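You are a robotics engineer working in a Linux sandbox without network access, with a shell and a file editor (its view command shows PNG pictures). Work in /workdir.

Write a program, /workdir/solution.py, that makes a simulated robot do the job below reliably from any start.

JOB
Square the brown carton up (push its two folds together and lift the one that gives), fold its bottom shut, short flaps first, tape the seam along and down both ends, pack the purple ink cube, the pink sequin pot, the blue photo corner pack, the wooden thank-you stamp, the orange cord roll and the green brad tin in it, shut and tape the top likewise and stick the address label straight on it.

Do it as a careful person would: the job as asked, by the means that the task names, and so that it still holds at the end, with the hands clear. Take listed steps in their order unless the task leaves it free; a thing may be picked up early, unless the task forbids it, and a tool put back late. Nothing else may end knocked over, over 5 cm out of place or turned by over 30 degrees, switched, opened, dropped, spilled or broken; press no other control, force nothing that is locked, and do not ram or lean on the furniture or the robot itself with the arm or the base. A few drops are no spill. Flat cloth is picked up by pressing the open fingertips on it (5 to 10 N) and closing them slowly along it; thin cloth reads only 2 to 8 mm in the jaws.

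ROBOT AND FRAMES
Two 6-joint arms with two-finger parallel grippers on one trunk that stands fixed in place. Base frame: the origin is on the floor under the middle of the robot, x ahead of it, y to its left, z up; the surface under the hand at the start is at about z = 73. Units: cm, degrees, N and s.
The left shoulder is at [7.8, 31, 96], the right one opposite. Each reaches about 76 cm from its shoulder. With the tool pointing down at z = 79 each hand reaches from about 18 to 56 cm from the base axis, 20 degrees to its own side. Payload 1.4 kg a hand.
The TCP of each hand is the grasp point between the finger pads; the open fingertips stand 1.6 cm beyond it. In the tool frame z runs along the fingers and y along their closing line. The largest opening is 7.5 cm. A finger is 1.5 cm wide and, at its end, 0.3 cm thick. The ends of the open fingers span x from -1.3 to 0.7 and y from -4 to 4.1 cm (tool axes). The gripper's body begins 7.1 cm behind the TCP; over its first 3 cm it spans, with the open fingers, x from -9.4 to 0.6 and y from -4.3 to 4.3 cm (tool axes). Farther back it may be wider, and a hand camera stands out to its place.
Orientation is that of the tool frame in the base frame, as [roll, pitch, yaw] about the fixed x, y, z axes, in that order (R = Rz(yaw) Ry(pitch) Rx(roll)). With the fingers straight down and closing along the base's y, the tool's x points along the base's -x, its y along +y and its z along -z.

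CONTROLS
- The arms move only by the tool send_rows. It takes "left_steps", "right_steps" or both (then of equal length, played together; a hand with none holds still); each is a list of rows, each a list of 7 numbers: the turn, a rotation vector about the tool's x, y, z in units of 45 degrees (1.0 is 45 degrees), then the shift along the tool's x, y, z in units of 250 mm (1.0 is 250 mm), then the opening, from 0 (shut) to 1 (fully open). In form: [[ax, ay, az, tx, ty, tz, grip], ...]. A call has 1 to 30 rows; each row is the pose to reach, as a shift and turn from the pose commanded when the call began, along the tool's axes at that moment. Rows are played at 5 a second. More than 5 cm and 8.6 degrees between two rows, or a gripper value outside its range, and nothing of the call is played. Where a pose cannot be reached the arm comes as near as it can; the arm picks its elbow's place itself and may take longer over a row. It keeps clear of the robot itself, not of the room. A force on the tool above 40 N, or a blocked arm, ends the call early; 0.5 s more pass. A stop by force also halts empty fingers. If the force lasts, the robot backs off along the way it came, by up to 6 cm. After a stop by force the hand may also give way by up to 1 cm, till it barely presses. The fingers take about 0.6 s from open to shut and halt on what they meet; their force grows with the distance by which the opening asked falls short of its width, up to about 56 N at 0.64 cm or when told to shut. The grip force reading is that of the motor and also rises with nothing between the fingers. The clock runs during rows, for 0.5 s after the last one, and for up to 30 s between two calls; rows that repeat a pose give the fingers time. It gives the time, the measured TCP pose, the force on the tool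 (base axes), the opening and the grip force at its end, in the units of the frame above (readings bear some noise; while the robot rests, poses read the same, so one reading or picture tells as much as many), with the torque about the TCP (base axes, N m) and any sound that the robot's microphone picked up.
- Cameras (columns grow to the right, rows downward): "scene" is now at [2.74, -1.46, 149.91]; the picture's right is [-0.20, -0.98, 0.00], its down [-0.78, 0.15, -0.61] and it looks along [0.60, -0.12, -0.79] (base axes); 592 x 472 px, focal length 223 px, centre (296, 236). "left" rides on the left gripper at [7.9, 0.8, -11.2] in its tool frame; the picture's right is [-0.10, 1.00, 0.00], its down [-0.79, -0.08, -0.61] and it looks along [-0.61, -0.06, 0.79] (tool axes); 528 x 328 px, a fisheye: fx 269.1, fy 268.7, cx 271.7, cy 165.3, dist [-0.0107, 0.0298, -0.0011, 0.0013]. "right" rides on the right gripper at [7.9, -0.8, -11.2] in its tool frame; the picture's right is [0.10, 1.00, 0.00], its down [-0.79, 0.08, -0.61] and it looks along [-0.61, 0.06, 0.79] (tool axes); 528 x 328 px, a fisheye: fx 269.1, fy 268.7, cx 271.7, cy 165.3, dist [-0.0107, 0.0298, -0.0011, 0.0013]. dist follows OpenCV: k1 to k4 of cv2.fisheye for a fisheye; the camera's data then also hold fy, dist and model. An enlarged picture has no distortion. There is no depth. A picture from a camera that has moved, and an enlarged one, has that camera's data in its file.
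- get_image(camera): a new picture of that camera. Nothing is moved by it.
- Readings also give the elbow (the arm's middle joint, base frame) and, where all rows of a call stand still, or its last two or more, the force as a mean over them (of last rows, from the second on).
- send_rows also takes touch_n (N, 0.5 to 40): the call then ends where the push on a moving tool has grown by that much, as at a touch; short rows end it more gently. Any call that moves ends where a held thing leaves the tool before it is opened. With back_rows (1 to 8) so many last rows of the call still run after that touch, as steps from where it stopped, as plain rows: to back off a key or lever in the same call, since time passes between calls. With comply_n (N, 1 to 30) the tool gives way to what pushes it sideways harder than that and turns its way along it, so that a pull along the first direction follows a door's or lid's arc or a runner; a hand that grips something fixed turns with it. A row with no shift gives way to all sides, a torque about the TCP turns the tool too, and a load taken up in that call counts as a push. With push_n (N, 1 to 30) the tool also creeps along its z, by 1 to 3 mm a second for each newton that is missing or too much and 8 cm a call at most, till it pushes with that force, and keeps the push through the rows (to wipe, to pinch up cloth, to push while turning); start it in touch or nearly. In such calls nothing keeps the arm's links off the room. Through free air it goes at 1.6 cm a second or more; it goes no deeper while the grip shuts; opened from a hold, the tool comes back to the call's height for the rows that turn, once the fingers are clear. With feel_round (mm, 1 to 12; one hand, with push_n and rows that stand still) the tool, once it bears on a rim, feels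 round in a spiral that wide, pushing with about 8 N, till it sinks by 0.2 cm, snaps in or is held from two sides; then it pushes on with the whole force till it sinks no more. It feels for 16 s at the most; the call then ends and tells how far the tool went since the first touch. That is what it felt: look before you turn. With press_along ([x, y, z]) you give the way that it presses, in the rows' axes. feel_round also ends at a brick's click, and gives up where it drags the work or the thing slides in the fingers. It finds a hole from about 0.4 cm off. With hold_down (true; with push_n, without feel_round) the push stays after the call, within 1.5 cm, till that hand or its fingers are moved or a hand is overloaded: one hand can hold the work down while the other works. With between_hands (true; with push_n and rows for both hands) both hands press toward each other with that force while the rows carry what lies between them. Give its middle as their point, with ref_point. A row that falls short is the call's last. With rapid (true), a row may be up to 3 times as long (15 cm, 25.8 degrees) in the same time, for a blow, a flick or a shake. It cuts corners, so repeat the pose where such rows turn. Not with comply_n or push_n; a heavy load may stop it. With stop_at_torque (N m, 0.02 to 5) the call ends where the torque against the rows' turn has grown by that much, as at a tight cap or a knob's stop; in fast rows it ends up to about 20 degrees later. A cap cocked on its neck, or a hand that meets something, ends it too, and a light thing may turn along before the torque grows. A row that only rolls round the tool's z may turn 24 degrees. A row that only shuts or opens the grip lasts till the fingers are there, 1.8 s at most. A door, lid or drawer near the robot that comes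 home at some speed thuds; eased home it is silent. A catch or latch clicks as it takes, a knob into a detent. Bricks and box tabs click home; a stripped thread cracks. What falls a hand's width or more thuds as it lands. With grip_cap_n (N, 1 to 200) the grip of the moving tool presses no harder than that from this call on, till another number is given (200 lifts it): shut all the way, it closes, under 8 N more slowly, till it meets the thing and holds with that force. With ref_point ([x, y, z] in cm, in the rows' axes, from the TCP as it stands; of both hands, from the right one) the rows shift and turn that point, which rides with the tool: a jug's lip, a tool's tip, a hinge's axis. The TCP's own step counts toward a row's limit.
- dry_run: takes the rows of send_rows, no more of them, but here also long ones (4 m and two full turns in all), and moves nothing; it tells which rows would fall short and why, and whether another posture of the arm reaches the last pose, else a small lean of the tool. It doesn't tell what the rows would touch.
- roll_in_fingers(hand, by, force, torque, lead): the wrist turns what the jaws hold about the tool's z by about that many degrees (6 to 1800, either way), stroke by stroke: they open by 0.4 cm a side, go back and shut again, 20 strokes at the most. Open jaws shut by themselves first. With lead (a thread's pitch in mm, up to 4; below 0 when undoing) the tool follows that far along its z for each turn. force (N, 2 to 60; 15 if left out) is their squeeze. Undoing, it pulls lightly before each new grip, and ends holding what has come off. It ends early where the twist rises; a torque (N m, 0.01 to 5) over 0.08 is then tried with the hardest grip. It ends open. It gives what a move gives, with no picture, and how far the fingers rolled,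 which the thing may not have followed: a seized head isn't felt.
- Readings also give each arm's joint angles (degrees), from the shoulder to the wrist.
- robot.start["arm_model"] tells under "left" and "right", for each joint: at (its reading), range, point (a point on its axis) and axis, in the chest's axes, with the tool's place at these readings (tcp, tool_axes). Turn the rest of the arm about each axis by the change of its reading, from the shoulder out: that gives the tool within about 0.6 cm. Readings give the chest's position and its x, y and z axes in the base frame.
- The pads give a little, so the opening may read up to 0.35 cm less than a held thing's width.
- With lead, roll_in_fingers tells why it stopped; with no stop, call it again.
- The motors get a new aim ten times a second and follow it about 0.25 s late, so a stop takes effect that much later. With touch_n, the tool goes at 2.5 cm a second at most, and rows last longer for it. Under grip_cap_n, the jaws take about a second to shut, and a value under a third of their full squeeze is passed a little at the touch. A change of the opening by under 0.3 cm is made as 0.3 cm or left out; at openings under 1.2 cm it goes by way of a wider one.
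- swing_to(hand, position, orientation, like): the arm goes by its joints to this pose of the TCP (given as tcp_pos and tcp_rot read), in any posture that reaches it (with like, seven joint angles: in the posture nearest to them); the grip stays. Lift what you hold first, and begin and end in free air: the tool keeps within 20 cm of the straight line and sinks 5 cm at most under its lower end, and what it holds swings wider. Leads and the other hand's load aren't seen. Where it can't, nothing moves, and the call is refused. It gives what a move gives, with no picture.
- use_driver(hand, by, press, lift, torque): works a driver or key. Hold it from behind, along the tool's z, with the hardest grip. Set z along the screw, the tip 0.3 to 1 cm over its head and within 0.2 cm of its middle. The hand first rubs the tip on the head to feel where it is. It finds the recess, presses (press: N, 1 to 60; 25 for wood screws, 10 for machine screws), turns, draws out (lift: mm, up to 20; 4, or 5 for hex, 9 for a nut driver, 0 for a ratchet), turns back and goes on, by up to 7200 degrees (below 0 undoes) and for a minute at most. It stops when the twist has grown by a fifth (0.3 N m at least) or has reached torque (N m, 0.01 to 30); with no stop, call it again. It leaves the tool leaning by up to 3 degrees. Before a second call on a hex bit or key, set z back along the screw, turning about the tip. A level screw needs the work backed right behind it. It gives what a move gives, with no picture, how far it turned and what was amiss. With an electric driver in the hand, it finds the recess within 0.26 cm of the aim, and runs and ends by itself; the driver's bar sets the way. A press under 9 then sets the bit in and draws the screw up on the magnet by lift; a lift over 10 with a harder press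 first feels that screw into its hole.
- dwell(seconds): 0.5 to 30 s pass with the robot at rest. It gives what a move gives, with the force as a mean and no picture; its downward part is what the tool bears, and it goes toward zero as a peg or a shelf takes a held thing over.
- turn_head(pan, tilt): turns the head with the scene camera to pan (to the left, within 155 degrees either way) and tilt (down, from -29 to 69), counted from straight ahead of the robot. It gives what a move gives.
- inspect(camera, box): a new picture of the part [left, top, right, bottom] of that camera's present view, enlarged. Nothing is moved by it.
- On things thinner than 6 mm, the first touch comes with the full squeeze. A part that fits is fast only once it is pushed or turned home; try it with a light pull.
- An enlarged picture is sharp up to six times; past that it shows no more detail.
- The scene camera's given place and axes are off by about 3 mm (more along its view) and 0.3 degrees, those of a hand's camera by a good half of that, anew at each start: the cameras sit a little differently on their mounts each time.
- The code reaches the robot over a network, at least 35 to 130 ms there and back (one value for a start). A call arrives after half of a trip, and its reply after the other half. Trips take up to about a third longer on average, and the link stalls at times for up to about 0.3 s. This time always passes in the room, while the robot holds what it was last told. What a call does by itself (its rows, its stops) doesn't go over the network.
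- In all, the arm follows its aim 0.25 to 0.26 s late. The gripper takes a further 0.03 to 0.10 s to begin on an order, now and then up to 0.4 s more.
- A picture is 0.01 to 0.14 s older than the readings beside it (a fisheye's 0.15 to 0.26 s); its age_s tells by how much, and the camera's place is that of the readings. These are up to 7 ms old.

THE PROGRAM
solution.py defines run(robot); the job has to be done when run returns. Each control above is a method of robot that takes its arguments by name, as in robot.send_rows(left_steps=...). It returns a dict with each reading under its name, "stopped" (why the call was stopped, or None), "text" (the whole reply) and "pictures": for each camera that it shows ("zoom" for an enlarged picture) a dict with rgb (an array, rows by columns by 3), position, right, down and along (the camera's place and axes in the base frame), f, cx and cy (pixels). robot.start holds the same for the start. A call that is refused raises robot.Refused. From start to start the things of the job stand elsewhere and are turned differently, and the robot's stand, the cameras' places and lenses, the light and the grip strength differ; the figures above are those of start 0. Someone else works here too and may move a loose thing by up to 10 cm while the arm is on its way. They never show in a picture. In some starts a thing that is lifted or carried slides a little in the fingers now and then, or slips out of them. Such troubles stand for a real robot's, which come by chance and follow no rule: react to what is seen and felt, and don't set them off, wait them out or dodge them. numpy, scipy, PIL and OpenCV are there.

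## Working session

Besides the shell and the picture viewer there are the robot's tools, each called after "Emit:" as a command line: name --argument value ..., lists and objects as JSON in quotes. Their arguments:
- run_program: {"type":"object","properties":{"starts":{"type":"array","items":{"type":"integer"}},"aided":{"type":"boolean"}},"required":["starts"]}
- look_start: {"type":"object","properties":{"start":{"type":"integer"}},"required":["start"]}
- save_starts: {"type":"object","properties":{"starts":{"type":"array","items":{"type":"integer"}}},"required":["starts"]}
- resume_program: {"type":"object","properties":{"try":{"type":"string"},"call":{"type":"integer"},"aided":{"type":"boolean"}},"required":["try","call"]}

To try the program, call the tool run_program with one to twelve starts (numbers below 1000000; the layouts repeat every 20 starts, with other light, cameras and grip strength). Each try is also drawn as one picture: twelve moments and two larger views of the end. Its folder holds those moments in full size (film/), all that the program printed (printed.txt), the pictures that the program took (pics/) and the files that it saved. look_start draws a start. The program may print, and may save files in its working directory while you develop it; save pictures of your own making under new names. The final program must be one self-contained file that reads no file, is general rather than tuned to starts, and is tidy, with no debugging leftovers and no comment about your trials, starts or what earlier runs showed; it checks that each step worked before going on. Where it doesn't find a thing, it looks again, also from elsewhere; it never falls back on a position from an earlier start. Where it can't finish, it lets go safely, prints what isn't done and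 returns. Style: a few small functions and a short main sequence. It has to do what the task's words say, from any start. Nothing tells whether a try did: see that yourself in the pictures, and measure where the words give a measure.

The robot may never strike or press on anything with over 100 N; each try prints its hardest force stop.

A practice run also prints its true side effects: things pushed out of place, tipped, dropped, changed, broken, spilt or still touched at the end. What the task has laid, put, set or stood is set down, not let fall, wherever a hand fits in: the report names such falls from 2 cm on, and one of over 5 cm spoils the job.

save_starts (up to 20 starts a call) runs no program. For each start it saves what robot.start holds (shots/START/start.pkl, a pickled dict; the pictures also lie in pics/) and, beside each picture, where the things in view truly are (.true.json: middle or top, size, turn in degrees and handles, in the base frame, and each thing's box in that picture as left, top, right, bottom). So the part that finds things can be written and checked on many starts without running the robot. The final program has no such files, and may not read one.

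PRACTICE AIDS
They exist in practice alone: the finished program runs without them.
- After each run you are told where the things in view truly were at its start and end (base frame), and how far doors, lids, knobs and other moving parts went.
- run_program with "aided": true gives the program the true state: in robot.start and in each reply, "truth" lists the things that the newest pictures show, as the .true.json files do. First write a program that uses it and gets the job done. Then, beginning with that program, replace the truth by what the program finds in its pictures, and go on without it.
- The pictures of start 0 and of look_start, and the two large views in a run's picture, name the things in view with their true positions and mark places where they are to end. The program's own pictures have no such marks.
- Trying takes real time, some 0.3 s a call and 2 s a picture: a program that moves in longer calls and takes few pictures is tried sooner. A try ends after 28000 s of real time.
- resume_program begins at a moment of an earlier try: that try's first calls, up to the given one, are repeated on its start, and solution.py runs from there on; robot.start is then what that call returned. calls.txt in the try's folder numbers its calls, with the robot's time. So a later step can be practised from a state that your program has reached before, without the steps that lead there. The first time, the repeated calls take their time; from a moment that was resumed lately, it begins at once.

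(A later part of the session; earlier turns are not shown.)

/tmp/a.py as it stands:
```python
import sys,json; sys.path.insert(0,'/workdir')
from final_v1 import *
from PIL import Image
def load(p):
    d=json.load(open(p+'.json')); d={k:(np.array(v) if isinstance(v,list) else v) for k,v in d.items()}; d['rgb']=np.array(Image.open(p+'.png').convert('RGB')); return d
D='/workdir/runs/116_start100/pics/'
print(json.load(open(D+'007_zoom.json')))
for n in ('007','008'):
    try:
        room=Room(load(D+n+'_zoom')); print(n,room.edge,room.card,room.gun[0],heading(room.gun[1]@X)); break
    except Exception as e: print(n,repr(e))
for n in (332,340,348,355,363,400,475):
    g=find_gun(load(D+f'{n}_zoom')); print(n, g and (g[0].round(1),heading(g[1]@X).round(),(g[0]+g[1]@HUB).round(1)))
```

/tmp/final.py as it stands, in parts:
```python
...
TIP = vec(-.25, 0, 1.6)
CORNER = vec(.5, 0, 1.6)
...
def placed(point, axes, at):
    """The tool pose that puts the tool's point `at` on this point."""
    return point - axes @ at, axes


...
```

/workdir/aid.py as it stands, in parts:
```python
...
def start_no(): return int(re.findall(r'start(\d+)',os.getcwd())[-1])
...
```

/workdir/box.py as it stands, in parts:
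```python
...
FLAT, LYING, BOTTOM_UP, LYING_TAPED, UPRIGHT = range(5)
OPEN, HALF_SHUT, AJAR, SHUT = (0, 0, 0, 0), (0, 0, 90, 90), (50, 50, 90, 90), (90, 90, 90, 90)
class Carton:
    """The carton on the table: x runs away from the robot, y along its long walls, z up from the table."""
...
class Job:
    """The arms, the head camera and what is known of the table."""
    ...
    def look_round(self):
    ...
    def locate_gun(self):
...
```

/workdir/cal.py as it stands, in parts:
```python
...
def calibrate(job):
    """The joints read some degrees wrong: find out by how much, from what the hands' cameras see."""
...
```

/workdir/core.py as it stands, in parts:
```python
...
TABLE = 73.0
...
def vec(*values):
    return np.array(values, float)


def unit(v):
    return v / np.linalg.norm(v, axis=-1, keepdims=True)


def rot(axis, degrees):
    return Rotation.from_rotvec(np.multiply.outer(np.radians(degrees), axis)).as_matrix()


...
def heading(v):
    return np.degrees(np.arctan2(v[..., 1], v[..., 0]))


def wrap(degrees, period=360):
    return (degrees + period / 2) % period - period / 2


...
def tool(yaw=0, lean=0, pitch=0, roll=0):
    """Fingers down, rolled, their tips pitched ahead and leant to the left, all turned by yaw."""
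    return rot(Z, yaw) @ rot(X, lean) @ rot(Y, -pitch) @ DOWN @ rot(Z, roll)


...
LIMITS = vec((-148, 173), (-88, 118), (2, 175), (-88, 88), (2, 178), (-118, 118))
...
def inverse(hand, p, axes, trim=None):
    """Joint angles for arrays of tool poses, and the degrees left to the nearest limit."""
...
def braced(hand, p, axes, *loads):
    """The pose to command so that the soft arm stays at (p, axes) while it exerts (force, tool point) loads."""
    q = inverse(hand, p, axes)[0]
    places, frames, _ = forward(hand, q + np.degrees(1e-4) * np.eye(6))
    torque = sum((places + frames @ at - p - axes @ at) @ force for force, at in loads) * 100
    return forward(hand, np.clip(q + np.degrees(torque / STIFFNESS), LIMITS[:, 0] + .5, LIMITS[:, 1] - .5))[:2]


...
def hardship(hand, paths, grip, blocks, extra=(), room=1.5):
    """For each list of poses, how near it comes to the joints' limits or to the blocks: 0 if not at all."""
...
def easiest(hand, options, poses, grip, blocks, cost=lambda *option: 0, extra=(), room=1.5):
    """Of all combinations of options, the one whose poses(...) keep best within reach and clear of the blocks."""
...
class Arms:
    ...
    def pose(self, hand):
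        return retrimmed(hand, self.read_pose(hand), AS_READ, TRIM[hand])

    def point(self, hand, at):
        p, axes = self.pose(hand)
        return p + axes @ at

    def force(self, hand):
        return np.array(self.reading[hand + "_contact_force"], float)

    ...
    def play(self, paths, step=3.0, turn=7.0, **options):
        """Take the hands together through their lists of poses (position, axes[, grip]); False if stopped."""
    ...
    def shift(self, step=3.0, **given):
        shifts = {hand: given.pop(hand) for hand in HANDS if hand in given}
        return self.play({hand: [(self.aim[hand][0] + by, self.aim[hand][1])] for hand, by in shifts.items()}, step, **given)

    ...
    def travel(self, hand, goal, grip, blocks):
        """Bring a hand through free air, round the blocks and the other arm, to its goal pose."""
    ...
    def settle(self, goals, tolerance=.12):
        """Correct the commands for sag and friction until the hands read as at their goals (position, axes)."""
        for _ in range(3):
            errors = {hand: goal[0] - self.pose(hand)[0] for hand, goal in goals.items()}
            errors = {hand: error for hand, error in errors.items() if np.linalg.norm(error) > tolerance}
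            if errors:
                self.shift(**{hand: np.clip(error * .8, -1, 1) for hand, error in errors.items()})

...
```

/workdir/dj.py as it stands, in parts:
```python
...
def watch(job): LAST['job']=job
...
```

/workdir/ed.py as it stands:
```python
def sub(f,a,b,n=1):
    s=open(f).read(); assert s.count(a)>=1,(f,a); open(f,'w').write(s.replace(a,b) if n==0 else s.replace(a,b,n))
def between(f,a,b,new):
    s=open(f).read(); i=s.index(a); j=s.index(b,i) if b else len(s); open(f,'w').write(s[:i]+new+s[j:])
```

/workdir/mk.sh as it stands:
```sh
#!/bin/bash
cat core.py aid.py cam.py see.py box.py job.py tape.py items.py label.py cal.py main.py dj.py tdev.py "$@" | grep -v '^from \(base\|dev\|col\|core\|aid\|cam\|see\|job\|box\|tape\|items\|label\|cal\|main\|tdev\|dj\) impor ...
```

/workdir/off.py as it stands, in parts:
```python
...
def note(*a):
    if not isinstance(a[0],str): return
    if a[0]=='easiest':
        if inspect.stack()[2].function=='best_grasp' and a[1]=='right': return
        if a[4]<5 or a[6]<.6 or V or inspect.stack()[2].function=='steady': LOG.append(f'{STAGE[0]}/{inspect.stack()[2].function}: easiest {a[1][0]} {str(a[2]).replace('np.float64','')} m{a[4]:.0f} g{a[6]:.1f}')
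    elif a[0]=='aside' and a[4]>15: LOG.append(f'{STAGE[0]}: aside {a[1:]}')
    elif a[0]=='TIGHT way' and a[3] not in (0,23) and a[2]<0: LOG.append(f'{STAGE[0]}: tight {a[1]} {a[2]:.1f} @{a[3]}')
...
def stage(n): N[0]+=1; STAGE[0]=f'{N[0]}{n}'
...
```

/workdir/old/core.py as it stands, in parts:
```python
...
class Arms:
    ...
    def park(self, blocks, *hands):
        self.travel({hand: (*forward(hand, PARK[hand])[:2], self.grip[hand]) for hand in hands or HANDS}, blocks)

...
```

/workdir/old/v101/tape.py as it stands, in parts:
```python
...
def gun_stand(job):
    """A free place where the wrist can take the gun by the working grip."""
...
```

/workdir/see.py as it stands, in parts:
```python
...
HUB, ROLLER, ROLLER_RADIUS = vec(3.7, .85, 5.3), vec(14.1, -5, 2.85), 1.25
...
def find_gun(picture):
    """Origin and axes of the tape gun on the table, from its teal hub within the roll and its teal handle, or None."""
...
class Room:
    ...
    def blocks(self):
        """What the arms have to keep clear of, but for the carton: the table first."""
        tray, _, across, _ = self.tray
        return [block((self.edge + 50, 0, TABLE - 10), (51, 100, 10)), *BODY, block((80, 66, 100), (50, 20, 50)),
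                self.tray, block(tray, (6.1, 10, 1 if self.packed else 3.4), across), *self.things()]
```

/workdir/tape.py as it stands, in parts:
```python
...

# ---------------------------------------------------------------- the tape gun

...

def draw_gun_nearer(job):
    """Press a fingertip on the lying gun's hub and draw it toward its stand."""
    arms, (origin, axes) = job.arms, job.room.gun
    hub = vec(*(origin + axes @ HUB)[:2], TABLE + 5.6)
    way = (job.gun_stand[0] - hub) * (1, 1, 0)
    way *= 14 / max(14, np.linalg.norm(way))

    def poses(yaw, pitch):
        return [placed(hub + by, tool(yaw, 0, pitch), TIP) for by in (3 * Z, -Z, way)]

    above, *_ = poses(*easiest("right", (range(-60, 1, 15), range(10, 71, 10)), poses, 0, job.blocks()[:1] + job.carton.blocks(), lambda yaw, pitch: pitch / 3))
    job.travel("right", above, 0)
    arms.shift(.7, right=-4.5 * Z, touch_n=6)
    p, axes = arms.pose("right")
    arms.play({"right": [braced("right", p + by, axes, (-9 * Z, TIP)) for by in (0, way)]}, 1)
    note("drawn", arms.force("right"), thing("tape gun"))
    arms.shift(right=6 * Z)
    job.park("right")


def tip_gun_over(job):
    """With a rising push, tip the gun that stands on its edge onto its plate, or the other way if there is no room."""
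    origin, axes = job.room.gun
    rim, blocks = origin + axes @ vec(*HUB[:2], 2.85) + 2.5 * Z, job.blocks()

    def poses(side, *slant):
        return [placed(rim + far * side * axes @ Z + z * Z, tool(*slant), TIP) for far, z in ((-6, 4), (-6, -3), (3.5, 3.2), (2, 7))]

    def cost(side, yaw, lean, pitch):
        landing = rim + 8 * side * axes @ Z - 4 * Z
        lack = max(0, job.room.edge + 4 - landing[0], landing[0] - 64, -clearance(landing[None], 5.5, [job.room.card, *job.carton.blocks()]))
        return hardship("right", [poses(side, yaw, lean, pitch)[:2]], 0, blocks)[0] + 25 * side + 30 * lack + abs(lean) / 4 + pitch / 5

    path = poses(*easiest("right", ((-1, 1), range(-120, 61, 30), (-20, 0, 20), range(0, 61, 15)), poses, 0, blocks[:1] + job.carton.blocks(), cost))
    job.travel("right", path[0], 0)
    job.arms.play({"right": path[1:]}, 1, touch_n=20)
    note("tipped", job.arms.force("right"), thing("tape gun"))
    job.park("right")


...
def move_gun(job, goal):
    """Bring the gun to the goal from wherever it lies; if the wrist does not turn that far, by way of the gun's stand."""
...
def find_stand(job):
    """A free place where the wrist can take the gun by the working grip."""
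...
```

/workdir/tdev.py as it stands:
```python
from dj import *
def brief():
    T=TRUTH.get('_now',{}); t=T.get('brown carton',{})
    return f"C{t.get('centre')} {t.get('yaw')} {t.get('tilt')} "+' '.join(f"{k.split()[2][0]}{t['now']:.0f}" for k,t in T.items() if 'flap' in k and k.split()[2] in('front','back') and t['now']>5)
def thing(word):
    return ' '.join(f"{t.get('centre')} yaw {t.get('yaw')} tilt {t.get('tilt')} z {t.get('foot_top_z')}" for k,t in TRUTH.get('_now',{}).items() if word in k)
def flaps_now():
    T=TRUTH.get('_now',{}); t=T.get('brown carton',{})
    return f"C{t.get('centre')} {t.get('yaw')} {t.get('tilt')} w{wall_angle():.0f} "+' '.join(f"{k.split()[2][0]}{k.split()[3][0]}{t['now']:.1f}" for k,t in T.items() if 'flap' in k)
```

```bash
cd /workdir && cat >> /tmp/a.py <<'E'
room.gun=find_gun(load(D+'340_zoom'))
carton=Carton(48.1,-19.6,36,BOTTOM_UP,AJAR)
class J(Job):
    def __init__(s): pass
job=J(); job.room=room; job.carton=carton
job.gun_stand=find_stand(job); print('stand',job.gun_stand[0],heading(job.gun_stand[1]@X))
origin,axes=room.gun
hub = vec(*(origin + axes @ HUB)[:2], TABLE + 5.6)
way = (job.gun_stand[0] - hub) * (1, 1, 0); way *= 14 / max(14, np.linalg.norm(way))
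def poses(yaw, pitch):
    return [placed(hub + by, tool(yaw, 0, pitch), TIP) for by in (3 * Z, -Z, way)]
B=job.blocks()[:1] + job.carton.blocks()
best=easiest("right", (range(-60, 1, 15), range(10, 71, 10)), poses, 0, B, lambda yaw, pitch: pitch / 3)
print(best, hardship('right',[poses(*best)],0,B))
np.set_printoptions(precision=1,suppress=True,linewidth=160)
for p in poses(*best): print(p[0], inverse('right',*p))
for yaw in (-30,-15,0):
  print(yaw,[ (pitch,inverse('right',*poses(yaw,pitch)[1])[1].round()) for pitch in range(10,91,10)])
p,ax=poses(*best)[1]
for by in (0,way):
    b=braced('right',p+by,ax,(-9*Z,TIP)); print(b[0]+b[1]@TIP-(p+by+ax@TIP))
print(LIMITS)
E
python3 /tmp/a.py | tail -22; sed -n '/^def tool/,/^def /p;/^def inverse/,/^def /p' core.py; grep -n "drawn\|STOPPED" runs/115*/log.txt runs/114*/log.txt | head
```

```text
340 (array([ 75.7, -48.3,  73. ]), np.float64(108.0), array([ 73.7, -45.1,  78.3]))
348 (array([ 75.8, -48.3,  73. ]), np.float64(107.0), array([ 73.9, -45.1,  78.3]))
355 (array([ 76. , -48.3,  73. ]), np.float64(106.0), array([ 74.1, -45. ,  78.3]))
363 (array([ 76.1, -48.4,  73. ]), np.float64(105.0), array([ 74.3, -45. ,  78.3]))
400 (array([ 76.6, -48.2,  73. ]), np.float64(105.0), array([ 74.8, -44.9,  78.3]))
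475 (array([ 77.3, -48. ,  73. ]), np.float64(106.0), array([ 75.5, -44.6,  78.3]))
stand [ 44.8 -64.   73. ] 25.0
(-15, 60) [0.]
[ 72.2 -44.7  82.2] (array([-12. ,  64.4,  61.2,  -5.6,  92.6,   1.5]), np.float64(39.27414282670142))
[ 72.2 -44.7  78.2] (array([-12. ,  69.3,  61.2, -10.4,  92.6,   1.5]), np.float64(39.28503896034805))
[ 60.5 -52.4  79.2] (array([-24.2,  50.7,  97.5, -27.9,  82. ,  -4.6]), np.float64(60.118177795783026))
-30 [(10, np.float64(-162.0)), (20, np.float64(-119.0)), (30, np.float64(-76.0)), (40, np.float64(-36.0)), (50, np.float64(0.0)), (60, np.float64(31.0)), (70, np.float64(47.0)), (80, np.float64(42.0)), (90, np.float64(26.0))]
-15 [(10, np.float64(-162.0)), (20, np.float64(-117.0)), (30, np.float64(-72.0)), (40, np.float64(-30.0)), (50, np.float64(8.0)), (60, np.float64(39.0)), (70, np.float64(49.0)), (80, np.float64(39.0)), (90, np.float64(23.0))]
0 [(10, np.float64(-162.0)), (20, np.float64(-118.0)), (30, np.float64(-74.0)), (40, np.float64(-33.0)), (50, np.float64(4.0)), (60, np.float64(35.0)), (70, np.float64(48.0)), (80, np.float64(41.0)), (90, np.float64(25.0))]
[-3.5  0.8 -4.9]
[-3.3  1.3 -4.3]
[[-148.  173.]
 [ -88.  118.]
 [   2.  175.]
 [ -88.   88.]
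 [   2.  178.]
 [-118.  118.]]
def tool(yaw=0, lean=0, pitch=0, roll=0):
    """Fingers down, rolled, their tips pitched ahead and leant to the left, all turned by yaw."""
    return rot(Z, yaw) @ rot(X, lean) @ rot(Y, -pitch) @ DOWN @ rot(Z, roll)


# ---------------------------------------------------------------- the arms' model

LIMITS = vec((-148, 173), (-88, 118), (2, 175), (-88, 88), (2, 178), (-118, 118))
STIFFNESS = vec(250, 250, 250, 12.5, 12.5, 10)
UPPER_ARM, FOREARM, WRIST_LINK, WRIST = 26.4, 25.224, 7.4, vec(-4.4, 0, -16.63)
TRIM = {hand: np.zeros(9) for hand in HANDS}  # what each arm's readings lack: six joint angles and a shift
AS_READ = np.zeros(9)
PARK = {"left": vec(-10, -35, 120, 75, 90, 0), "right": vec(-65, -20, 110, 70, 90, 0)}


def forward(hand, q, trim=None):
def inverse(hand, p, axes, trim=None):
    """Joint angles for arrays of tool poses, and the degrees left to the nearest limit."""
    s, trim = -SIDE[hand], TRIM[hand] if trim is None else trim
    w = p + axes @ WRIST - vec(6, -30 * s, 96) - trim[6:]
    out = unit(w * (1, 1, 0))
    x, y, z = np.moveaxis(axes, -1, 0)
    pitch = np.degrees(np.arctan2(-z[..., 2], (z * out).sum(-1)))
    up = sin(pitch)[..., None] * out + cos(pitch)[..., None] * Z
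    r = (w * out).sum(-1) - 2 - WRIST_LINK * cos(pitch)
    h = w[..., 2] + WRIST_LINK * sin(pitch)
    d = np.hypot(r, h)
    bend = np.arccos(np.clip((d * d + UPPER_ARM ** 2 - FOREARM ** 2) / (2 * d * UPPER_ARM), -1, 1))
    q2 = 90 - np.degrees(np.arctan2(h, r) + bend)
    q3 = 103.76 - q2 - np.degrees(np.arctan2(h - UPPER_ARM * cos(q2), r - UPPER_ARM * sin(q2)))
    q5 = np.degrees(np.arccos(np.clip(s * (z * np.cross(Z, out)).sum(-1), -1, 1)))
    q6 = np.degrees(np.arctan2(s * (y * up).sum(-1), -(x * up).sum(-1)))
    q = np.stack([s * heading(w), q2, q3, wrap(pitch - q2 - q3 + 90), q5, q6], -1) - trim[:6]
    margin = np.minimum(q - LIMITS[:, 0], LIMITS[:, 1] - q).min(-1)
    return q, np.minimum(margin, (51.2 - d) * 10)


def retrimmed(hand, pose, old, new):
runs/115_start99/log.txt:25:[354] STOPPED stopped in row 6 (right hand): the force on the tool changed by as much as was asked; the commanded pose now lies on the row's line, as far along as the tool got
runs/115_start99/log.txt:26:[355] drawn [ 4.   1.6 13.1] [56.4, -56.8, 76.2] yaw 161.0 tilt 9 z [72.4, 80.0]
runs/114_start99/log.txt:13:[317] STOPPED stopped in row 3 (right hand): the force on the tool changed by as much as was asked; the commanded pose now lies on the row's line, as far along as the tool got
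runs/114_start99/log.txt:17:[326] STOPPED stopped in row 2 (right hand): the force on the tool changed by as much as was asked; the commanded pose now lies on the row's line, as far along as the tool got
runs/114_start99/log.txt:21:[335] STOPPED stopped in row 2 (right hand): the force on the tool changed by as much as was asked; the commanded pose now lies on the row's line, as far along as the tool got
runs/114_start99/log.txt:25:[344] STOPPED stopped in row 2 (right hand): the force on the tool changed by as much as was asked; the commanded pose now lies on the row's line, as far along as the tool got
runs/114_start99/log.txt:29:[353] STOPPED stopped in row 2 (right hand): the force on the tool changed by as much as was asked; the commanded pose now lies on the row's line, as far along as the tool got
runs/114_start99/log.txt:33:[362] STOPPED stopped in row 2 (right hand): the force on the tool changed by as much as was asked; the commanded pose now lies on the row's line, as far along as the tool got
runs/114_start99/log.txt:37:[371] STOPPED stopped in row 4 (right hand): the force on the tool changed by as much as was asked; the commanded pose now lies on the row's line, as far along as the tool got
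runs/114_start99/log.txt:41:[380] STOPPED stopped in row 4 (right hand): the force on the tool changed by as much as was asked; the commanded pose now lies on the row's line, as far along as the tool got
```

```bash
cd /workdir && python3 - <<'E'
from PIL import Image
import glob
fs=sorted(glob.glob('runs/116_start100/film/*.png'))[8:11]
print(fs, Image.open(fs[0]).size)
W=Image.new('RGB',(1800,600))
for i,f in enumerate(fs):
    im=Image.open(f); w,h=im.size
    W.paste(im.crop((int(w*.4),int(h*.05),int(w*.4+h*.55),int(h*.6))).resize((600,600),Image.LANCZOS),(600*i,0))
W.save('/tmp/m.png')
E
```

```text
['runs/116_start100/film/08_609s.png', 'runs/116_start100/film/09_849s.png', 'runs/116_start100/film/10_943s.png'] (640, 400)
```

View /tmp/m.png

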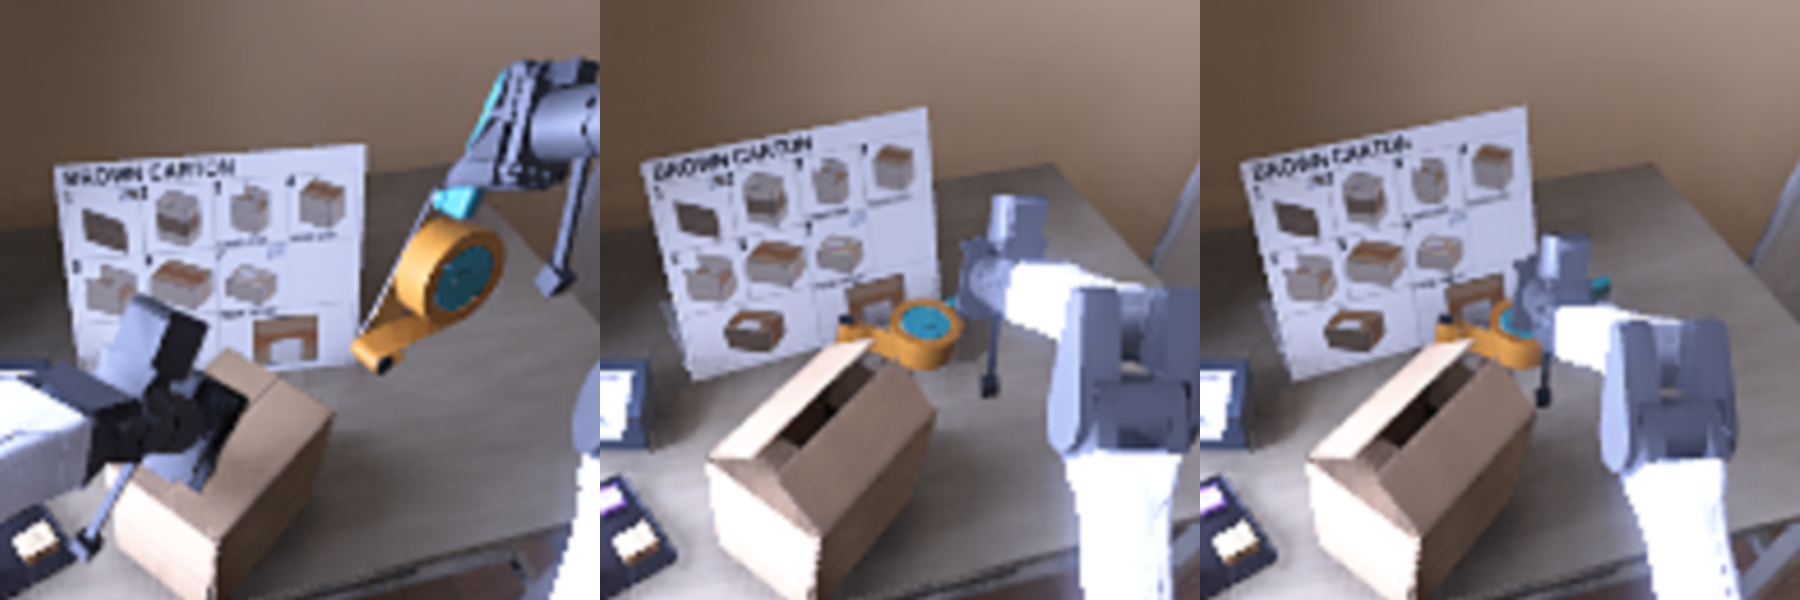

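```bash
cd /workdir && cp tape.py tape_v1.py && python3 - <<'E'
from ed import *
s=open('tape.py').read()
a=s.index('def draw_gun_nearer'); b=s.index('def tip_gun_over')
new='''def draw_gun_nearer(job):
    """Hook two fingertips behind the lying gun's roll, or behind the boss on its hub, and draw it toward its stand."""
    arms, (origin, axes) = job.arms, job.room.gun
    hub = vec(*(origin + axes @ HUB)[:2], TABLE + 5.4)
    back = heading(hub - job.gun_stand[0])

    def poses(beyond, yaw, pitch):
        ahead, hook = rot(Z, yaw) @ X, hub - 1.5 * (beyond > 5) * Z
        return [placed(hook + far * ahead + z * Z, tool(yaw, 0, pitch), CORNER) for far, z in ((beyond, 4.5), (beyond, -.5), (beyond - 14, -.5))]

    def cost(beyond, yaw, pitch):
        return (beyond < 5) * (20 if axes[2, 2] > 0 else 100) + abs(wrap(yaw - back)) / 2 + pitch / 3

    options = (2.4, 8), range(-60, 61, 10), range(10, 71, 5)
    above, low, end = poses(*easiest("right", options, poses, .15, job.blocks()[:1] + [job.room.card] + job.carton.blocks(), cost, room=.5))
    job.travel("right", above, .15)
    arms.settle({"right": above}, .3)
    arms.shift(.7, right=low[0] - above[0] - Z, touch_n=6)
    note("hooked", arms.point("right", CORNER) - hub, arms.force("right"), thing("tape gun"))
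    p = vec(*low[0][:2], max(low[0][2], arms.pose("right")[0][2]))
    arms.play({"right": [braced("right", p + by, low[1], (-6 * Z, CORNER)) for by in (0, end[0] - low[0])]}, 1)
    note("drawn", arms.point("right", CORNER) - hub, arms.force("right"), thing("tape gun"))
    arms.shift(right=9 * Z)
    job.park("right")


'''
open('tape.py','w').write(s[:a]+new+s[b:])
E
cat > t5.py <<'E'
from tdev import *
import traceback
def run(robot):
    job=Job(robot); watch(job); n=start_no()
    try:
        job.look_round(); calibrate(job); job.gun_stand=find_stand(job); arms=job.arms
        far,az={0:(68,-16),20:(66,-28),40:(63,-20),2:(68,-24),22:(60,-25),19:(65,-18)}[n]
        goal=vec(7.8,-31,TABLE+2.5)+far*rot(Z,az)@X
        for _ in range(5):
            o,a=job.locate_gun(); hub=vec(*(o+a@HUB)[:2],TABLE+2.8); d=unit((goal-hub)*(1,1,0)); L=np.linalg.norm((goal-hub)[:2])
            note('push',hub,goal)
            if L<2.5: break
            def poses(yaw,pitch,roll): return [placed(hub+f*d+z*Z,tool(yaw,0,pitch,roll),TIP) for f,z in ((-8,7),(-8,1),(min(L,9)-5.4,1),(min(L,9)-7.4,7))]
            P=poses(*easiest('right',(range(-60,61,15),range(10,61,10),(0,)),poses,.4,job.blocks()[:1],lambda yaw,pitch,roll:abs(wrap(yaw-heading(d)))/3))
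            job.travel('right',P[0],.4); arms.play({'right':P[1:]},1,touch_n=20); job.park('right')
        stage('TEST'); job.locate_gun(); draw_gun_nearer(job)
        move_gun(job, job.gun_stand); note('done',thing('tape gun'))
    except Exception as e:
        note(traceback.format_exc()); print('CRASH',repr(e))
E
grep -n "def wrap" -A3 core.py; ./mk.sh t5.py
```

```text
50:def wrap(degrees, period=360):
51-    return (degrees + period / 2) % period - period / 2
52-
53-
```

Emit:
run_program --starts '[0,20,40,2,22,19]' --aided true

```text
start 0: the program ran to its end; ended at 251 s after 97 calls; force stops 0; side effects: none; picture: runs/117_start0/film.png
truly, at the start (base frame, cm): brown carton middle [55.8, -20.5, 73.2], turned -85.0 degrees; purple ink cube middle [56.6, 5.8, 74.6], turned 105.0 degrees; brown carton inside top [51.3, -20.8, 80.8], turned -85.0 degrees; pink sequin pot middle [54.1, 13.0, 74.8], turned 110.0 degrees; blue photo corner pack middle [51.7, 20.2, 74.7], turned 106.0 degrees; wooden thank-you stamp middle [49.4, 3.4, 74.7], turned 111.0 degrees; orange cord roll middle [46.9, 10.5, 74.9], turned 107.0 degrees; green brad tin middle [44.5, 17.7, 74.5], turned 112.0 degrees; address label middle [68.8, 4.6, 80.5], turned -105.0 degrees; brown carton left bottom flap middle [47.0, -17.7, 73.8], turned to 0.0 degrees (shut 90.0, open 0.0); brown carton front bottom flap middle [46.9, -21.2, 73.2], turned to 0.0 degrees (shut 90.0, open 0.0); window handle middle [49.4, 47.9, 110.7], turned to 0.0 degrees (shut 0.0, open 90.0); brown carton left wall middle [55.5, -17.0, 73.8], turned to 2.0 degrees (shut 90.0, open 0.0); brown carton back bottom flap middle [48.2, -36.1, 74.1], turned to 0.0 degrees (shut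 90.0, open 0.0); brown carton left top flap middle [64.0, -16.2, 73.8], turned to 0.0 degrees (shut 90.0, open 0.0); brown carton back wall middle [57.1, -35.4, 74.1], turned to 178.0 degrees (shut 90.0, open 0.0)
truly, at the end (base frame, cm): brown carton middle [55.8, -20.5, 73.2], turned -85.0 degrees; purple ink cube middle [56.6, 5.8, 74.6], turned 105.0 degrees; brown carton inside top [51.3, -20.8, 80.8], turned -85.0 degrees; pink sequin pot middle [54.1, 13.0, 74.8], turned 110.0 degrees; blue photo corner pack middle [51.7, 20.2, 74.7], turned 106.0 degrees; wooden thank-you stamp middle [49.4, 3.4, 74.7], turned 111.0 degrees; orange cord roll middle [46.9, 10.5, 74.9], turned 107.0 degrees; green brad tin middle [44.5, 17.7, 74.5], turned 112.0 degrees; address label middle [68.8, 4.6, 80.5], turned -105.0 degrees; window handle middle [49.4, 47.9, 110.7], turned to 0.0 degrees (shut 0.0, open 90.0)
truly, parts that move: brown carton left bottom flap turns from 90 (shut) to 0 (open) degrees: 0 at the start, 0 to 0 on the way, 0 at the end; brown carton front bottom flap turns from 90 (shut) to 0 (open) degrees: 0 at the start, 0 to 0 on the way, 0 at the end; window handle turns from 0 (shut) to 90 (open) degrees: 0 at the start, 0 to 0 on the way, 0 at the end; brown carton left wall turns from 90 (shut) to 0 (open) degrees: 2 at the start, 2 to 2 on the way, 2 at the end; brown carton back bottom flap turns from 90 (shut) to 0 (open) degrees: 0 at the start, 0 to 0 on the way, 0 at the end; brown carton left top flap turns from 90 (shut) to 0 (open) degrees: 0 at the start, 0 to 0 on the way, 0 at the end; brown carton back wall turns from 90 (shut) to 0 (open) degrees: 178 at the start, 178 to 178 on the way, 178 at the end; brown carton front top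 flap turns from 90 (shut) to 0 (open) degrees: 0 at the start, 0 to 0 on the way, 0 at the end
CRASH Failed('the right hand does not reach there')

start 20: the program ran to its end; ended at 282 s after 117 calls; force stops 0; side effects: none; picture: runs/117_start20/film.png
truly, at the start (base frame, cm): brown carton middle [55.8, -20.5, 73.2], turned -85.0 degrees; purple ink cube middle [56.6, 5.8, 74.6], turned 105.0 degrees; brown carton inside top [51.3, -20.8, 80.8], turned -85.0 degrees; pink sequin pot middle [54.1, 13.0, 74.8], turned 110.0 degrees; blue photo corner pack middle [51.7, 20.2, 74.7], turned 106.0 degrees; wooden thank-you stamp middle [49.4, 3.4, 74.7], turned 111.0 degrees; orange cord roll middle [46.9, 10.5, 74.9], turned 107.0 degrees; green brad tin middle [44.5, 17.7, 74.5], turned 112.0 degrees; address label middle [68.8, 4.6, 80.5], turned -105.0 degrees; brown carton left bottom flap middle [47.0, -17.7, 73.8], turned to 0.0 degrees (shut 90.0, open 0.0); window handle middle [49.4, 47.9, 110.7], turned to 0.0 degrees (shut 0.0, open 90.0); brown carton front bottom flap middle [46.9, -21.2, 73.2], turned to 0.0 degrees (shut 90.0, open 0.0); brown carton left wall middle [55.5, -17.0, 73.8], turned to 2.0 degrees (shut 90.0, open 0.0); brown carton back bottom flap middle [48.2, -36.1, 74.1], turned to 0.0 degrees (shut 90.0, open 0.0); brown carton back wall middle [57.1, -35.4, 74.1], turned to 178.0 degrees (shut 90.0, open 0.0); brown carton left top flap middle [64.0, -16.2, 73.8], turned to 0.0 degrees (shut 90.0, open 0.0)
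truly, at the end (base frame, cm): brown carton middle [55.8, -20.5, 73.2], turned -85.0 degrees; purple ink cube middle [56.6, 5.8, 74.6], turned 105.0 degrees; brown carton inside top [51.3, -20.8, 80.8], turned -85.0 degrees; pink sequin pot middle [54.1, 13.0, 74.8], turned 110.0 degrees; blue photo corner pack middle [51.7, 20.2, 74.7], turned 106.0 degrees; wooden thank-you stamp middle [49.4, 3.4, 74.7], turned 111.0 degrees; orange cord roll middle [46.9, 10.5, 74.9], turned 107.0 degrees; green brad tin middle [44.5, 17.7, 74.5], turned 112.0 degrees; address label middle [68.8, 4.6, 80.5], turned -105.0 degrees; teal tape gun middle [44.9, -63.6, 75.9], turned 24.0 degrees
truly, parts that move: brown carton left bottom flap turns from 90 (shut) to 0 (open) degrees: 0 at the start, 0 to 0 on the way, 0 at the end; window handle turns from 0 (shut) to 90 (open) degrees: 0 at the start, 0 to 0 on the way, 0 at the end; brown carton front bottom flap turns from 90 (shut) to 0 (open) degrees: 0 at the start, 0 to 0 on the way, 0 at the end; brown carton left wall turns from 90 (shut) to 0 (open) degrees: 2 at the start, 2 to 2 on the way, 2 at the end; brown carton back bottom flap turns from 90 (shut) to 0 (open) degrees: 0 at the start, 0 to 0 on the way, 0 at the end; brown carton back wall turns from 90 (shut) to 0 (open) degrees: 178 at the start, 178 to 178 on the way, 178 at the end; brown carton left top flap turns from 90 (shut) to 0 (open) degrees: 0 at the start, 0 to 0 on the way, 0 at the end; brown carton front top flap turns from 90 (shut) to 0 (open) degrees: 0 at the start, 0 to 0 on the way, 0 at the end

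start 40: the program ran to its end; ended at 305 s after 121 calls; force stops 0; side effects: none; picture: runs/117_start40/film.png
truly, at the start (base frame, cm): brown carton middle [55.8, -20.5, 73.2], turned -85.0 degrees; purple ink cube middle [56.6, 5.8, 74.6], turned 105.0 degrees; brown carton inside top [51.3, -20.8, 80.8], turned -85.0 degrees; pink sequin pot middle [54.1, 13.0, 74.8], turned 110.0 degrees; blue photo corner pack middle [51.7, 20.2, 74.7], turned 106.0 degrees; wooden thank-you stamp middle [49.4, 3.4, 74.7], turned 111.0 degrees; orange cord roll middle [46.9, 10.5, 74.9], turned 107.0 degrees; green brad tin middle [44.5, 17.7, 74.5], turned 112.0 degrees; address label middle [68.8, 4.6, 80.5], turned -105.0 degrees; window handle middle [49.4, 47.9, 110.7], turned to 0.0 degrees (shut 0.0, open 90.0); brown carton left bottom flap middle [47.0, -17.7, 73.8], turned to 0.0 degrees (shut 90.0, open 0.0); brown carton front bottom flap middle [46.9, -21.2, 73.2], turned to 0.0 degrees (shut 90.0, open 0.0); brown carton left wall middle [55.5, -17.0, 73.8], turned to 2.0 degrees (shut 90.0, open 0.0); brown carton back bottom flap middle [48.2, -36.1, 74.1], turned to 0.0 degrees (shut 90.0, open 0.0); brown carton back wall middle [57.1, -35.4, 74.1], turned to 178.0 degrees (shut 90.0, open 0.0); brown carton left top flap middle [64.0, -16.2, 73.8], turned to 0.0 degrees (shut 90.0, open 0.0)
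truly, at the end (base frame, cm): brown carton middle [56.2, -19.9, 73.2], turned -87.0 degrees; purple ink cube middle [56.6, 5.8, 74.6], turned 105.0 degrees; brown carton inside top [51.7, -20.1, 80.8], turned -87.0 degrees; pink sequin pot middle [54.1, 13.0, 74.8], turned 110.0 degrees; blue photo corner pack middle [51.7, 20.2, 74.7], turned 106.0 degrees; wooden thank-you stamp middle [49.4, 3.4, 74.7], turned 111.0 degrees; orange cord roll middle [46.9, 10.5, 74.9], turned 107.0 degrees; green brad tin middle [44.5, 17.7, 74.5], turned 112.0 degrees; address label middle [68.8, 4.6, 80.5], turned -105.0 degrees; window handle middle [49.4, 47.9, 110.7], turned to 0.0 degrees (shut 0.0, open 90.0); teal tape gun middle [43.3, -64.0, 75.9], turned 24.0 degrees
truly, parts that move: window handle turns from 0 (shut) to 90 (open) degrees: 0 at the start, 0 to 0 on the way, 0 at the end; brown carton left bottom flap turns from 90 (shut) to 0 (open) degrees: 0 at the start, 0 to 0 on the way, 0 at the end; brown carton front bottom flap turns from 90 (shut) to 0 (open) degrees: 0 at the start, 0 to 0 on the way, 0 at the end; brown carton left wall turns from 90 (shut) to 0 (open) degrees: 2 at the start, 2 to 2 on the way, 2 at the end; brown carton back bottom flap turns from 90 (shut) to 0 (open) degrees: 0 at the start, 0 to 0 on the way, 0 at the end; brown carton back wall turns from 90 (shut) to 0 (open) degrees: 178 at the start, 178 to 178 on the way, 178 at the end; brown carton left top flap turns from 90 (shut) to 0 (open) degrees: 0 at the start, 0 to 0 on the way, 0 at the end; brown carton front top flap turns from 90 (shut) to 0 (open) degrees: 0 at the start, 0 to 0 on the way, 0 at the end

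start 2: the program ran to its end; ended at 276 s after 114 calls; force stops 0; side effects: none; picture: runs/117_start2/film.png
truly, at the start (base frame, cm): purple ink cube middle [50.5, 7.2, 74.6], turned 68.0 degrees; brown carton inside top [49.8, -14.4, 80.8], turned -98.0 degrees; pink sequin pot middle [52.9, 14.4, 74.8], turned 73.0 degrees; blue photo corner pack middle [55.3, 21.6, 74.7], turned 69.0 degrees; wooden thank-you stamp middle [43.3, 9.6, 74.7], turned 74.0 degrees; orange cord roll middle [45.7, 16.8, 74.9], turned 70.0 degrees; green brad tin middle [48.1, 24.0, 74.5], turned 75.0 degrees; address label middle [69.0, 6.4, 80.5], turned -96.0 degrees; supplies tray middle [49.3, 15.6, 73.5], turned 72.0 degrees; brown carton left bottom flap middle [46.3, -10.3, 73.8], turned to 0.0 degrees (shut 90.0, open 0.0); brown carton front bottom flap middle [45.5, -13.7, 73.2], turned to 0.0 degrees (shut 90.0, open 0.0); window handle middle [49.4, 47.9, 110.7], turned to 0.0 degrees (shut 0.0, open 90.0); brown carton back bottom flap middle [43.3, -28.6, 74.1], turned to 0.0 degrees (shut 90.0, open 0.0); brown carton left wall middle [54.8, -11.5, 73.8], turned to 2.0 degrees (shut 90.0, open 0.0); label feeder middle [71.6, 6.1, 76.7], turned -96.0 degrees; brown carton back wall middle [52.1, -29.8, 74.1], turned to 178.0 degrees (shut 90.0, open 0.0)
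truly, at the end (base frame, cm): brown carton middle [54.3, -15.0, 73.2], turned -98.0 degrees; purple ink cube middle [50.5, 7.2, 74.6], turned 68.0 degrees; brown carton inside top [49.8, -14.4, 80.8], turned -98.0 degrees; pink sequin pot middle [52.9, 14.4, 74.8], turned 73.0 degrees; blue photo corner pack middle [55.3, 21.6, 74.7], turned 69.0 degrees; wooden thank-you stamp middle [43.3, 9.6, 74.7], turned 74.0 degrees; orange cord roll middle [45.7, 16.8, 74.9], turned 70.0 degrees; green brad tin middle [48.1, 24.0, 74.5], turned 75.0 degrees; address label middle [69.0, 6.4, 80.5], turned -96.0 degrees; window handle middle [49.4, 47.9, 110.7], turned to 0.0 degrees (shut 0.0, open 90.0); supplies tray middle [49.3, 15.6, 73.5], turned 72.0 degrees; brown carton right bottom flap middle [43.2, -32.1, 73.4], turned to -0.0 degrees (shut 90.0, open 0.0); teal tape gun middle [45.7, -63.7, 75.9], turned 26.0 degrees
truly, parts that move: brown carton left bottom flap turns from 90 (shut) to 0 (open) degrees: 0 at the start, 0 to 0 on the way, 0 at the end; brown carton front bottom flap turns from 90 (shut) to 0 (open) degrees: 0 at the start, 0 to 0 on the way, 0 at the end; window handle turns from 0 (shut) to 90 (open) degrees: 0 at the start, 0 to 0 on the way, 0 at the end; brown carton back bottom flap turns from 90 (shut) to 0 (open) degrees: 0 at the start, 0 to 0 on the way, 0 at the end; brown carton left wall turns from 90 (shut) to 0 (open) degrees: 2 at the start, 2 to 2 on the way, 2 at the end; brown carton back wall turns from 90 (shut) to 0 (open) degrees: 178 at the start, 178 to 178 on the way, 178 at the end; brown carton right bottom flap turns from 90 (shut) to 0 (open) degrees: -0 at the start, -0 to -0 on the way, -0 at the end; brown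 carton left top flap turns from 90 (shut) to 0 (open) degrees: 0 at the start, 0 to 0 on the way, 0 at the end

start 22: the program ran to its end; ended at 275 s after 115 calls; force stops 0; side effects: none; picture: runs/117_start22/film.png
truly, at the start (base frame, cm): brown carton middle [54.3, -15.0, 73.2], turned -98.0 degrees; purple ink cube middle [50.5, 7.2, 74.6], turned 68.0 degrees; brown carton inside top [49.8, -14.4, 80.8], turned -98.0 degrees; pink sequin pot middle [52.9, 14.4, 74.8], turned 73.0 degrees; blue photo corner pack middle [55.3, 21.6, 74.7], turned 69.0 degrees; wooden thank-you stamp middle [43.3, 9.6, 74.7], turned 74.0 degrees; orange cord roll middle [45.7, 16.8, 74.9], turned 70.0 degrees; green brad tin middle [48.1, 24.0, 74.5], turned 75.0 degrees; address label middle [69.0, 6.4, 80.5], turned -96.0 degrees; brown carton front bottom flap middle [45.5, -13.7, 73.2], turned to 0.0 degrees (shut 90.0, open 0.0); brown carton left bottom flap middle [46.3, -10.3, 73.8], turned to 0.0 degrees (shut 90.0, open 0.0); brown carton back bottom flap middle [43.3, -28.6, 74.1], turned to 0.0 degrees (shut 90.0, open 0.0); brown carton right bottom flap middle [43.2, -32.1, 73.4], turned to -0.0 degrees (shut 90.0, open 0.0); window handle middle [49.4, 47.9, 110.7], turned to 0.0 degrees (shut 0.0, open 90.0); brown carton left wall middle [54.8, -11.5, 73.8], turned to 2.0 degrees (shut 90.0, open 0.0); brown carton back wall middle [52.1, -29.8, 74.1], turned to 178.0 degrees (shut 90.0, open 0.0)
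truly, at the end (base frame, cm): brown carton middle [54.3, -15.0, 73.2], turned -98.0 degrees; purple ink cube middle [50.5, 7.2, 74.6], turned 68.0 degrees; brown carton inside top [49.8, -14.4, 80.8], turned -98.0 degrees; pink sequin pot middle [52.9, 14.4, 74.8], turned 73.0 degrees; blue photo corner pack middle [55.3, 21.6, 74.7], turned 69.0 degrees; wooden thank-you stamp middle [43.3, 9.6, 74.7], turned 74.0 degrees; orange cord roll middle [45.7, 16.8, 74.9], turned 70.0 degrees; green brad tin middle [48.1, 24.0, 74.5], turned 75.0 degrees; address label middle [69.0, 6.4, 80.5], turned -96.0 degrees; window handle middle [49.4, 47.9, 110.7], turned to 0.0 degrees (shut 0.0, open 90.0); teal tape gun middle [44.9, -63.2, 75.9], turned 24.0 degrees; brown carton right bottom flap middle [43.2, -32.1, 73.4], turned to -0.0 degrees (shut 90.0, open 0.0); supplies tray middle [49.3, 15.6, 73.5], turned 72.0 degrees; brown carton back bottom flap middle [43.3, -28.6, 74.1], turned to 0.0 degrees (shut 90.0, open 0.0)
truly, parts that move: brown carton front bottom flap turns from 90 (shut) to 0 (open) degrees: 0 at the start, 0 to 0 on the way, 0 at the end; brown carton left bottom flap turns from 90 (shut) to 0 (open) degrees: 0 at the start, 0 to 0 on the way, 0 at the end; brown carton back bottom flap turns from 90 (shut) to 0 (open) degrees: 0 at the start, 0 to 0 on the way, 0 at the end; brown carton right bottom flap turns from 90 (shut) to 0 (open) degrees: -0 at the start, -0 to -0 on the way, -0 at the end; window handle turns from 0 (shut) to 90 (open) degrees: 0 at the start, 0 to 0 on the way, 0 at the end; brown carton left wall turns from 90 (shut) to 0 (open) degrees: 2 at the start, 2 to 2 on the way, 2 at the end; brown carton back wall turns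 from 90 (shut) to 0 (open) degrees: 178 at the start, 178 to 178 on the way, 178 at the end; brown carton left top flap turns from 90 (shut) to 0 (open) degrees: 0 at the start, 0 to 0 on the way, 0 at the end

start 19: the program ran to its end; ended at 247 s after 97 calls; force stops 0; side effects: none; picture: runs/117_start19/film.png
truly, at the start (base frame, cm): brown carton middle [53.8, -13.7, 73.2], turned -104.0 degrees; purple ink cube middle [46.7, 20.4, 74.6], turned -82.0 degrees; brown carton inside top [49.5, -12.6, 80.8], turned -104.0 degrees; pink sequin pot middle [48.2, 12.9, 74.8], turned -77.0 degrees; blue photo corner pack middle [49.8, 5.5, 74.7], turned -81.0 degrees; wooden thank-you stamp middle [54.1, 21.9, 74.7], turned -76.0 degrees; orange cord roll middle [55.7, 14.5, 74.9], turned -80.0 degrees; green brad tin middle [57.2, 7.0, 74.5], turned -75.0 degrees; address label middle [69.3, 8.6, 80.5], turned -103.0 degrees; brown carton back bottom flap middle [41.4, -26.0, 74.1], turned to 0.0 degrees (shut 90.0, open 0.0); brown carton front bottom flap middle [45.2, -11.5, 73.2], turned to 0.0 degrees (shut 90.0, open 0.0); brown carton right bottom flap middle [40.9, -29.5, 73.4], turned to -0.0 degrees (shut 90.0, open 0.0); brown carton left bottom flap middle [46.4, -8.2, 73.8], turned to 0.0 degrees (shut 90.0, open 0.0); window handle middle [49.4, 47.9, 110.7], turned to 0.0 degrees (shut 0.0, open 90.0); brown carton back wall middle [50.0, -28.3, 74.1], turned to 178.0 degrees (shut 90.0, open 0.0); brown carton left wall middle [54.7, -10.3, 73.8], turned to 2.0 degrees (shut 90.0, open 0.0)
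truly, at the end (base frame, cm): brown carton middle [53.8, -13.7, 73.2], turned -104.0 degrees; purple ink cube middle [46.7, 20.4, 74.6], turned -82.0 degrees; brown carton inside top [49.5, -12.6, 80.8], turned -104.0 degrees; pink sequin pot middle [48.2, 12.9, 74.8], turned -77.0 degrees; blue photo corner pack middle [49.8, 5.5, 74.7], turned -81.0 degrees; wooden thank-you stamp middle [54.1, 21.9, 74.7], turned -76.0 degrees; orange cord roll middle [55.7, 14.5, 74.9], turned -80.0 degrees; green brad tin middle [57.2, 7.0, 74.5], turned -75.0 degrees; address label middle [69.3, 8.6, 80.5], turned -103.0 degrees; window handle middle [49.4, 47.9, 110.7], turned to 0.0 degrees (shut 0.0, open 90.0); brown carton right bottom flap middle [40.9, -29.5, 73.4], turned to -0.0 degrees (shut 90.0, open 0.0); brown carton back bottom flap middle [41.4, -26.0, 74.1], turned to 0.0 degrees (shut 90.0, open 0.0)
truly, parts that move: brown carton back bottom flap turns from 90 (shut) to 0 (open) degrees: 0 at the start, 0 to 0 on the way, 0 at the end; brown carton front bottom flap turns from 90 (shut) to 0 (open) degrees: 0 at the start, 0 to 0 on the way, 0 at the end; brown carton right bottom flap turns from 90 (shut) to 0 (open) degrees: -0 at the start, -0 to -0 on the way, -0 at the end; brown carton left bottom flap turns from 90 (shut) to 0 (open) degrees: 0 at the start, 0 to 0 on the way, 0 at the end; window handle turns from 0 (shut) to 90 (open) degrees: 0 at the start, 0 to 0 on the way, 0 at the end; brown carton back wall turns from 90 (shut) to 0 (open) degrees: 178 at the start, 178 to 178 on the way, 178 at the end; brown carton left wall turns from 90 (shut) to 0 (open) degrees: 2 at the start, 2 to 2 on the way, 2 at the end; brown carton left top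 flap turns from 90 (shut) to 0 (open) degrees: 0 at the start, 0 to 0 on the way, 0 at the end
CRASH Failed('the right hand does not reach there')
```

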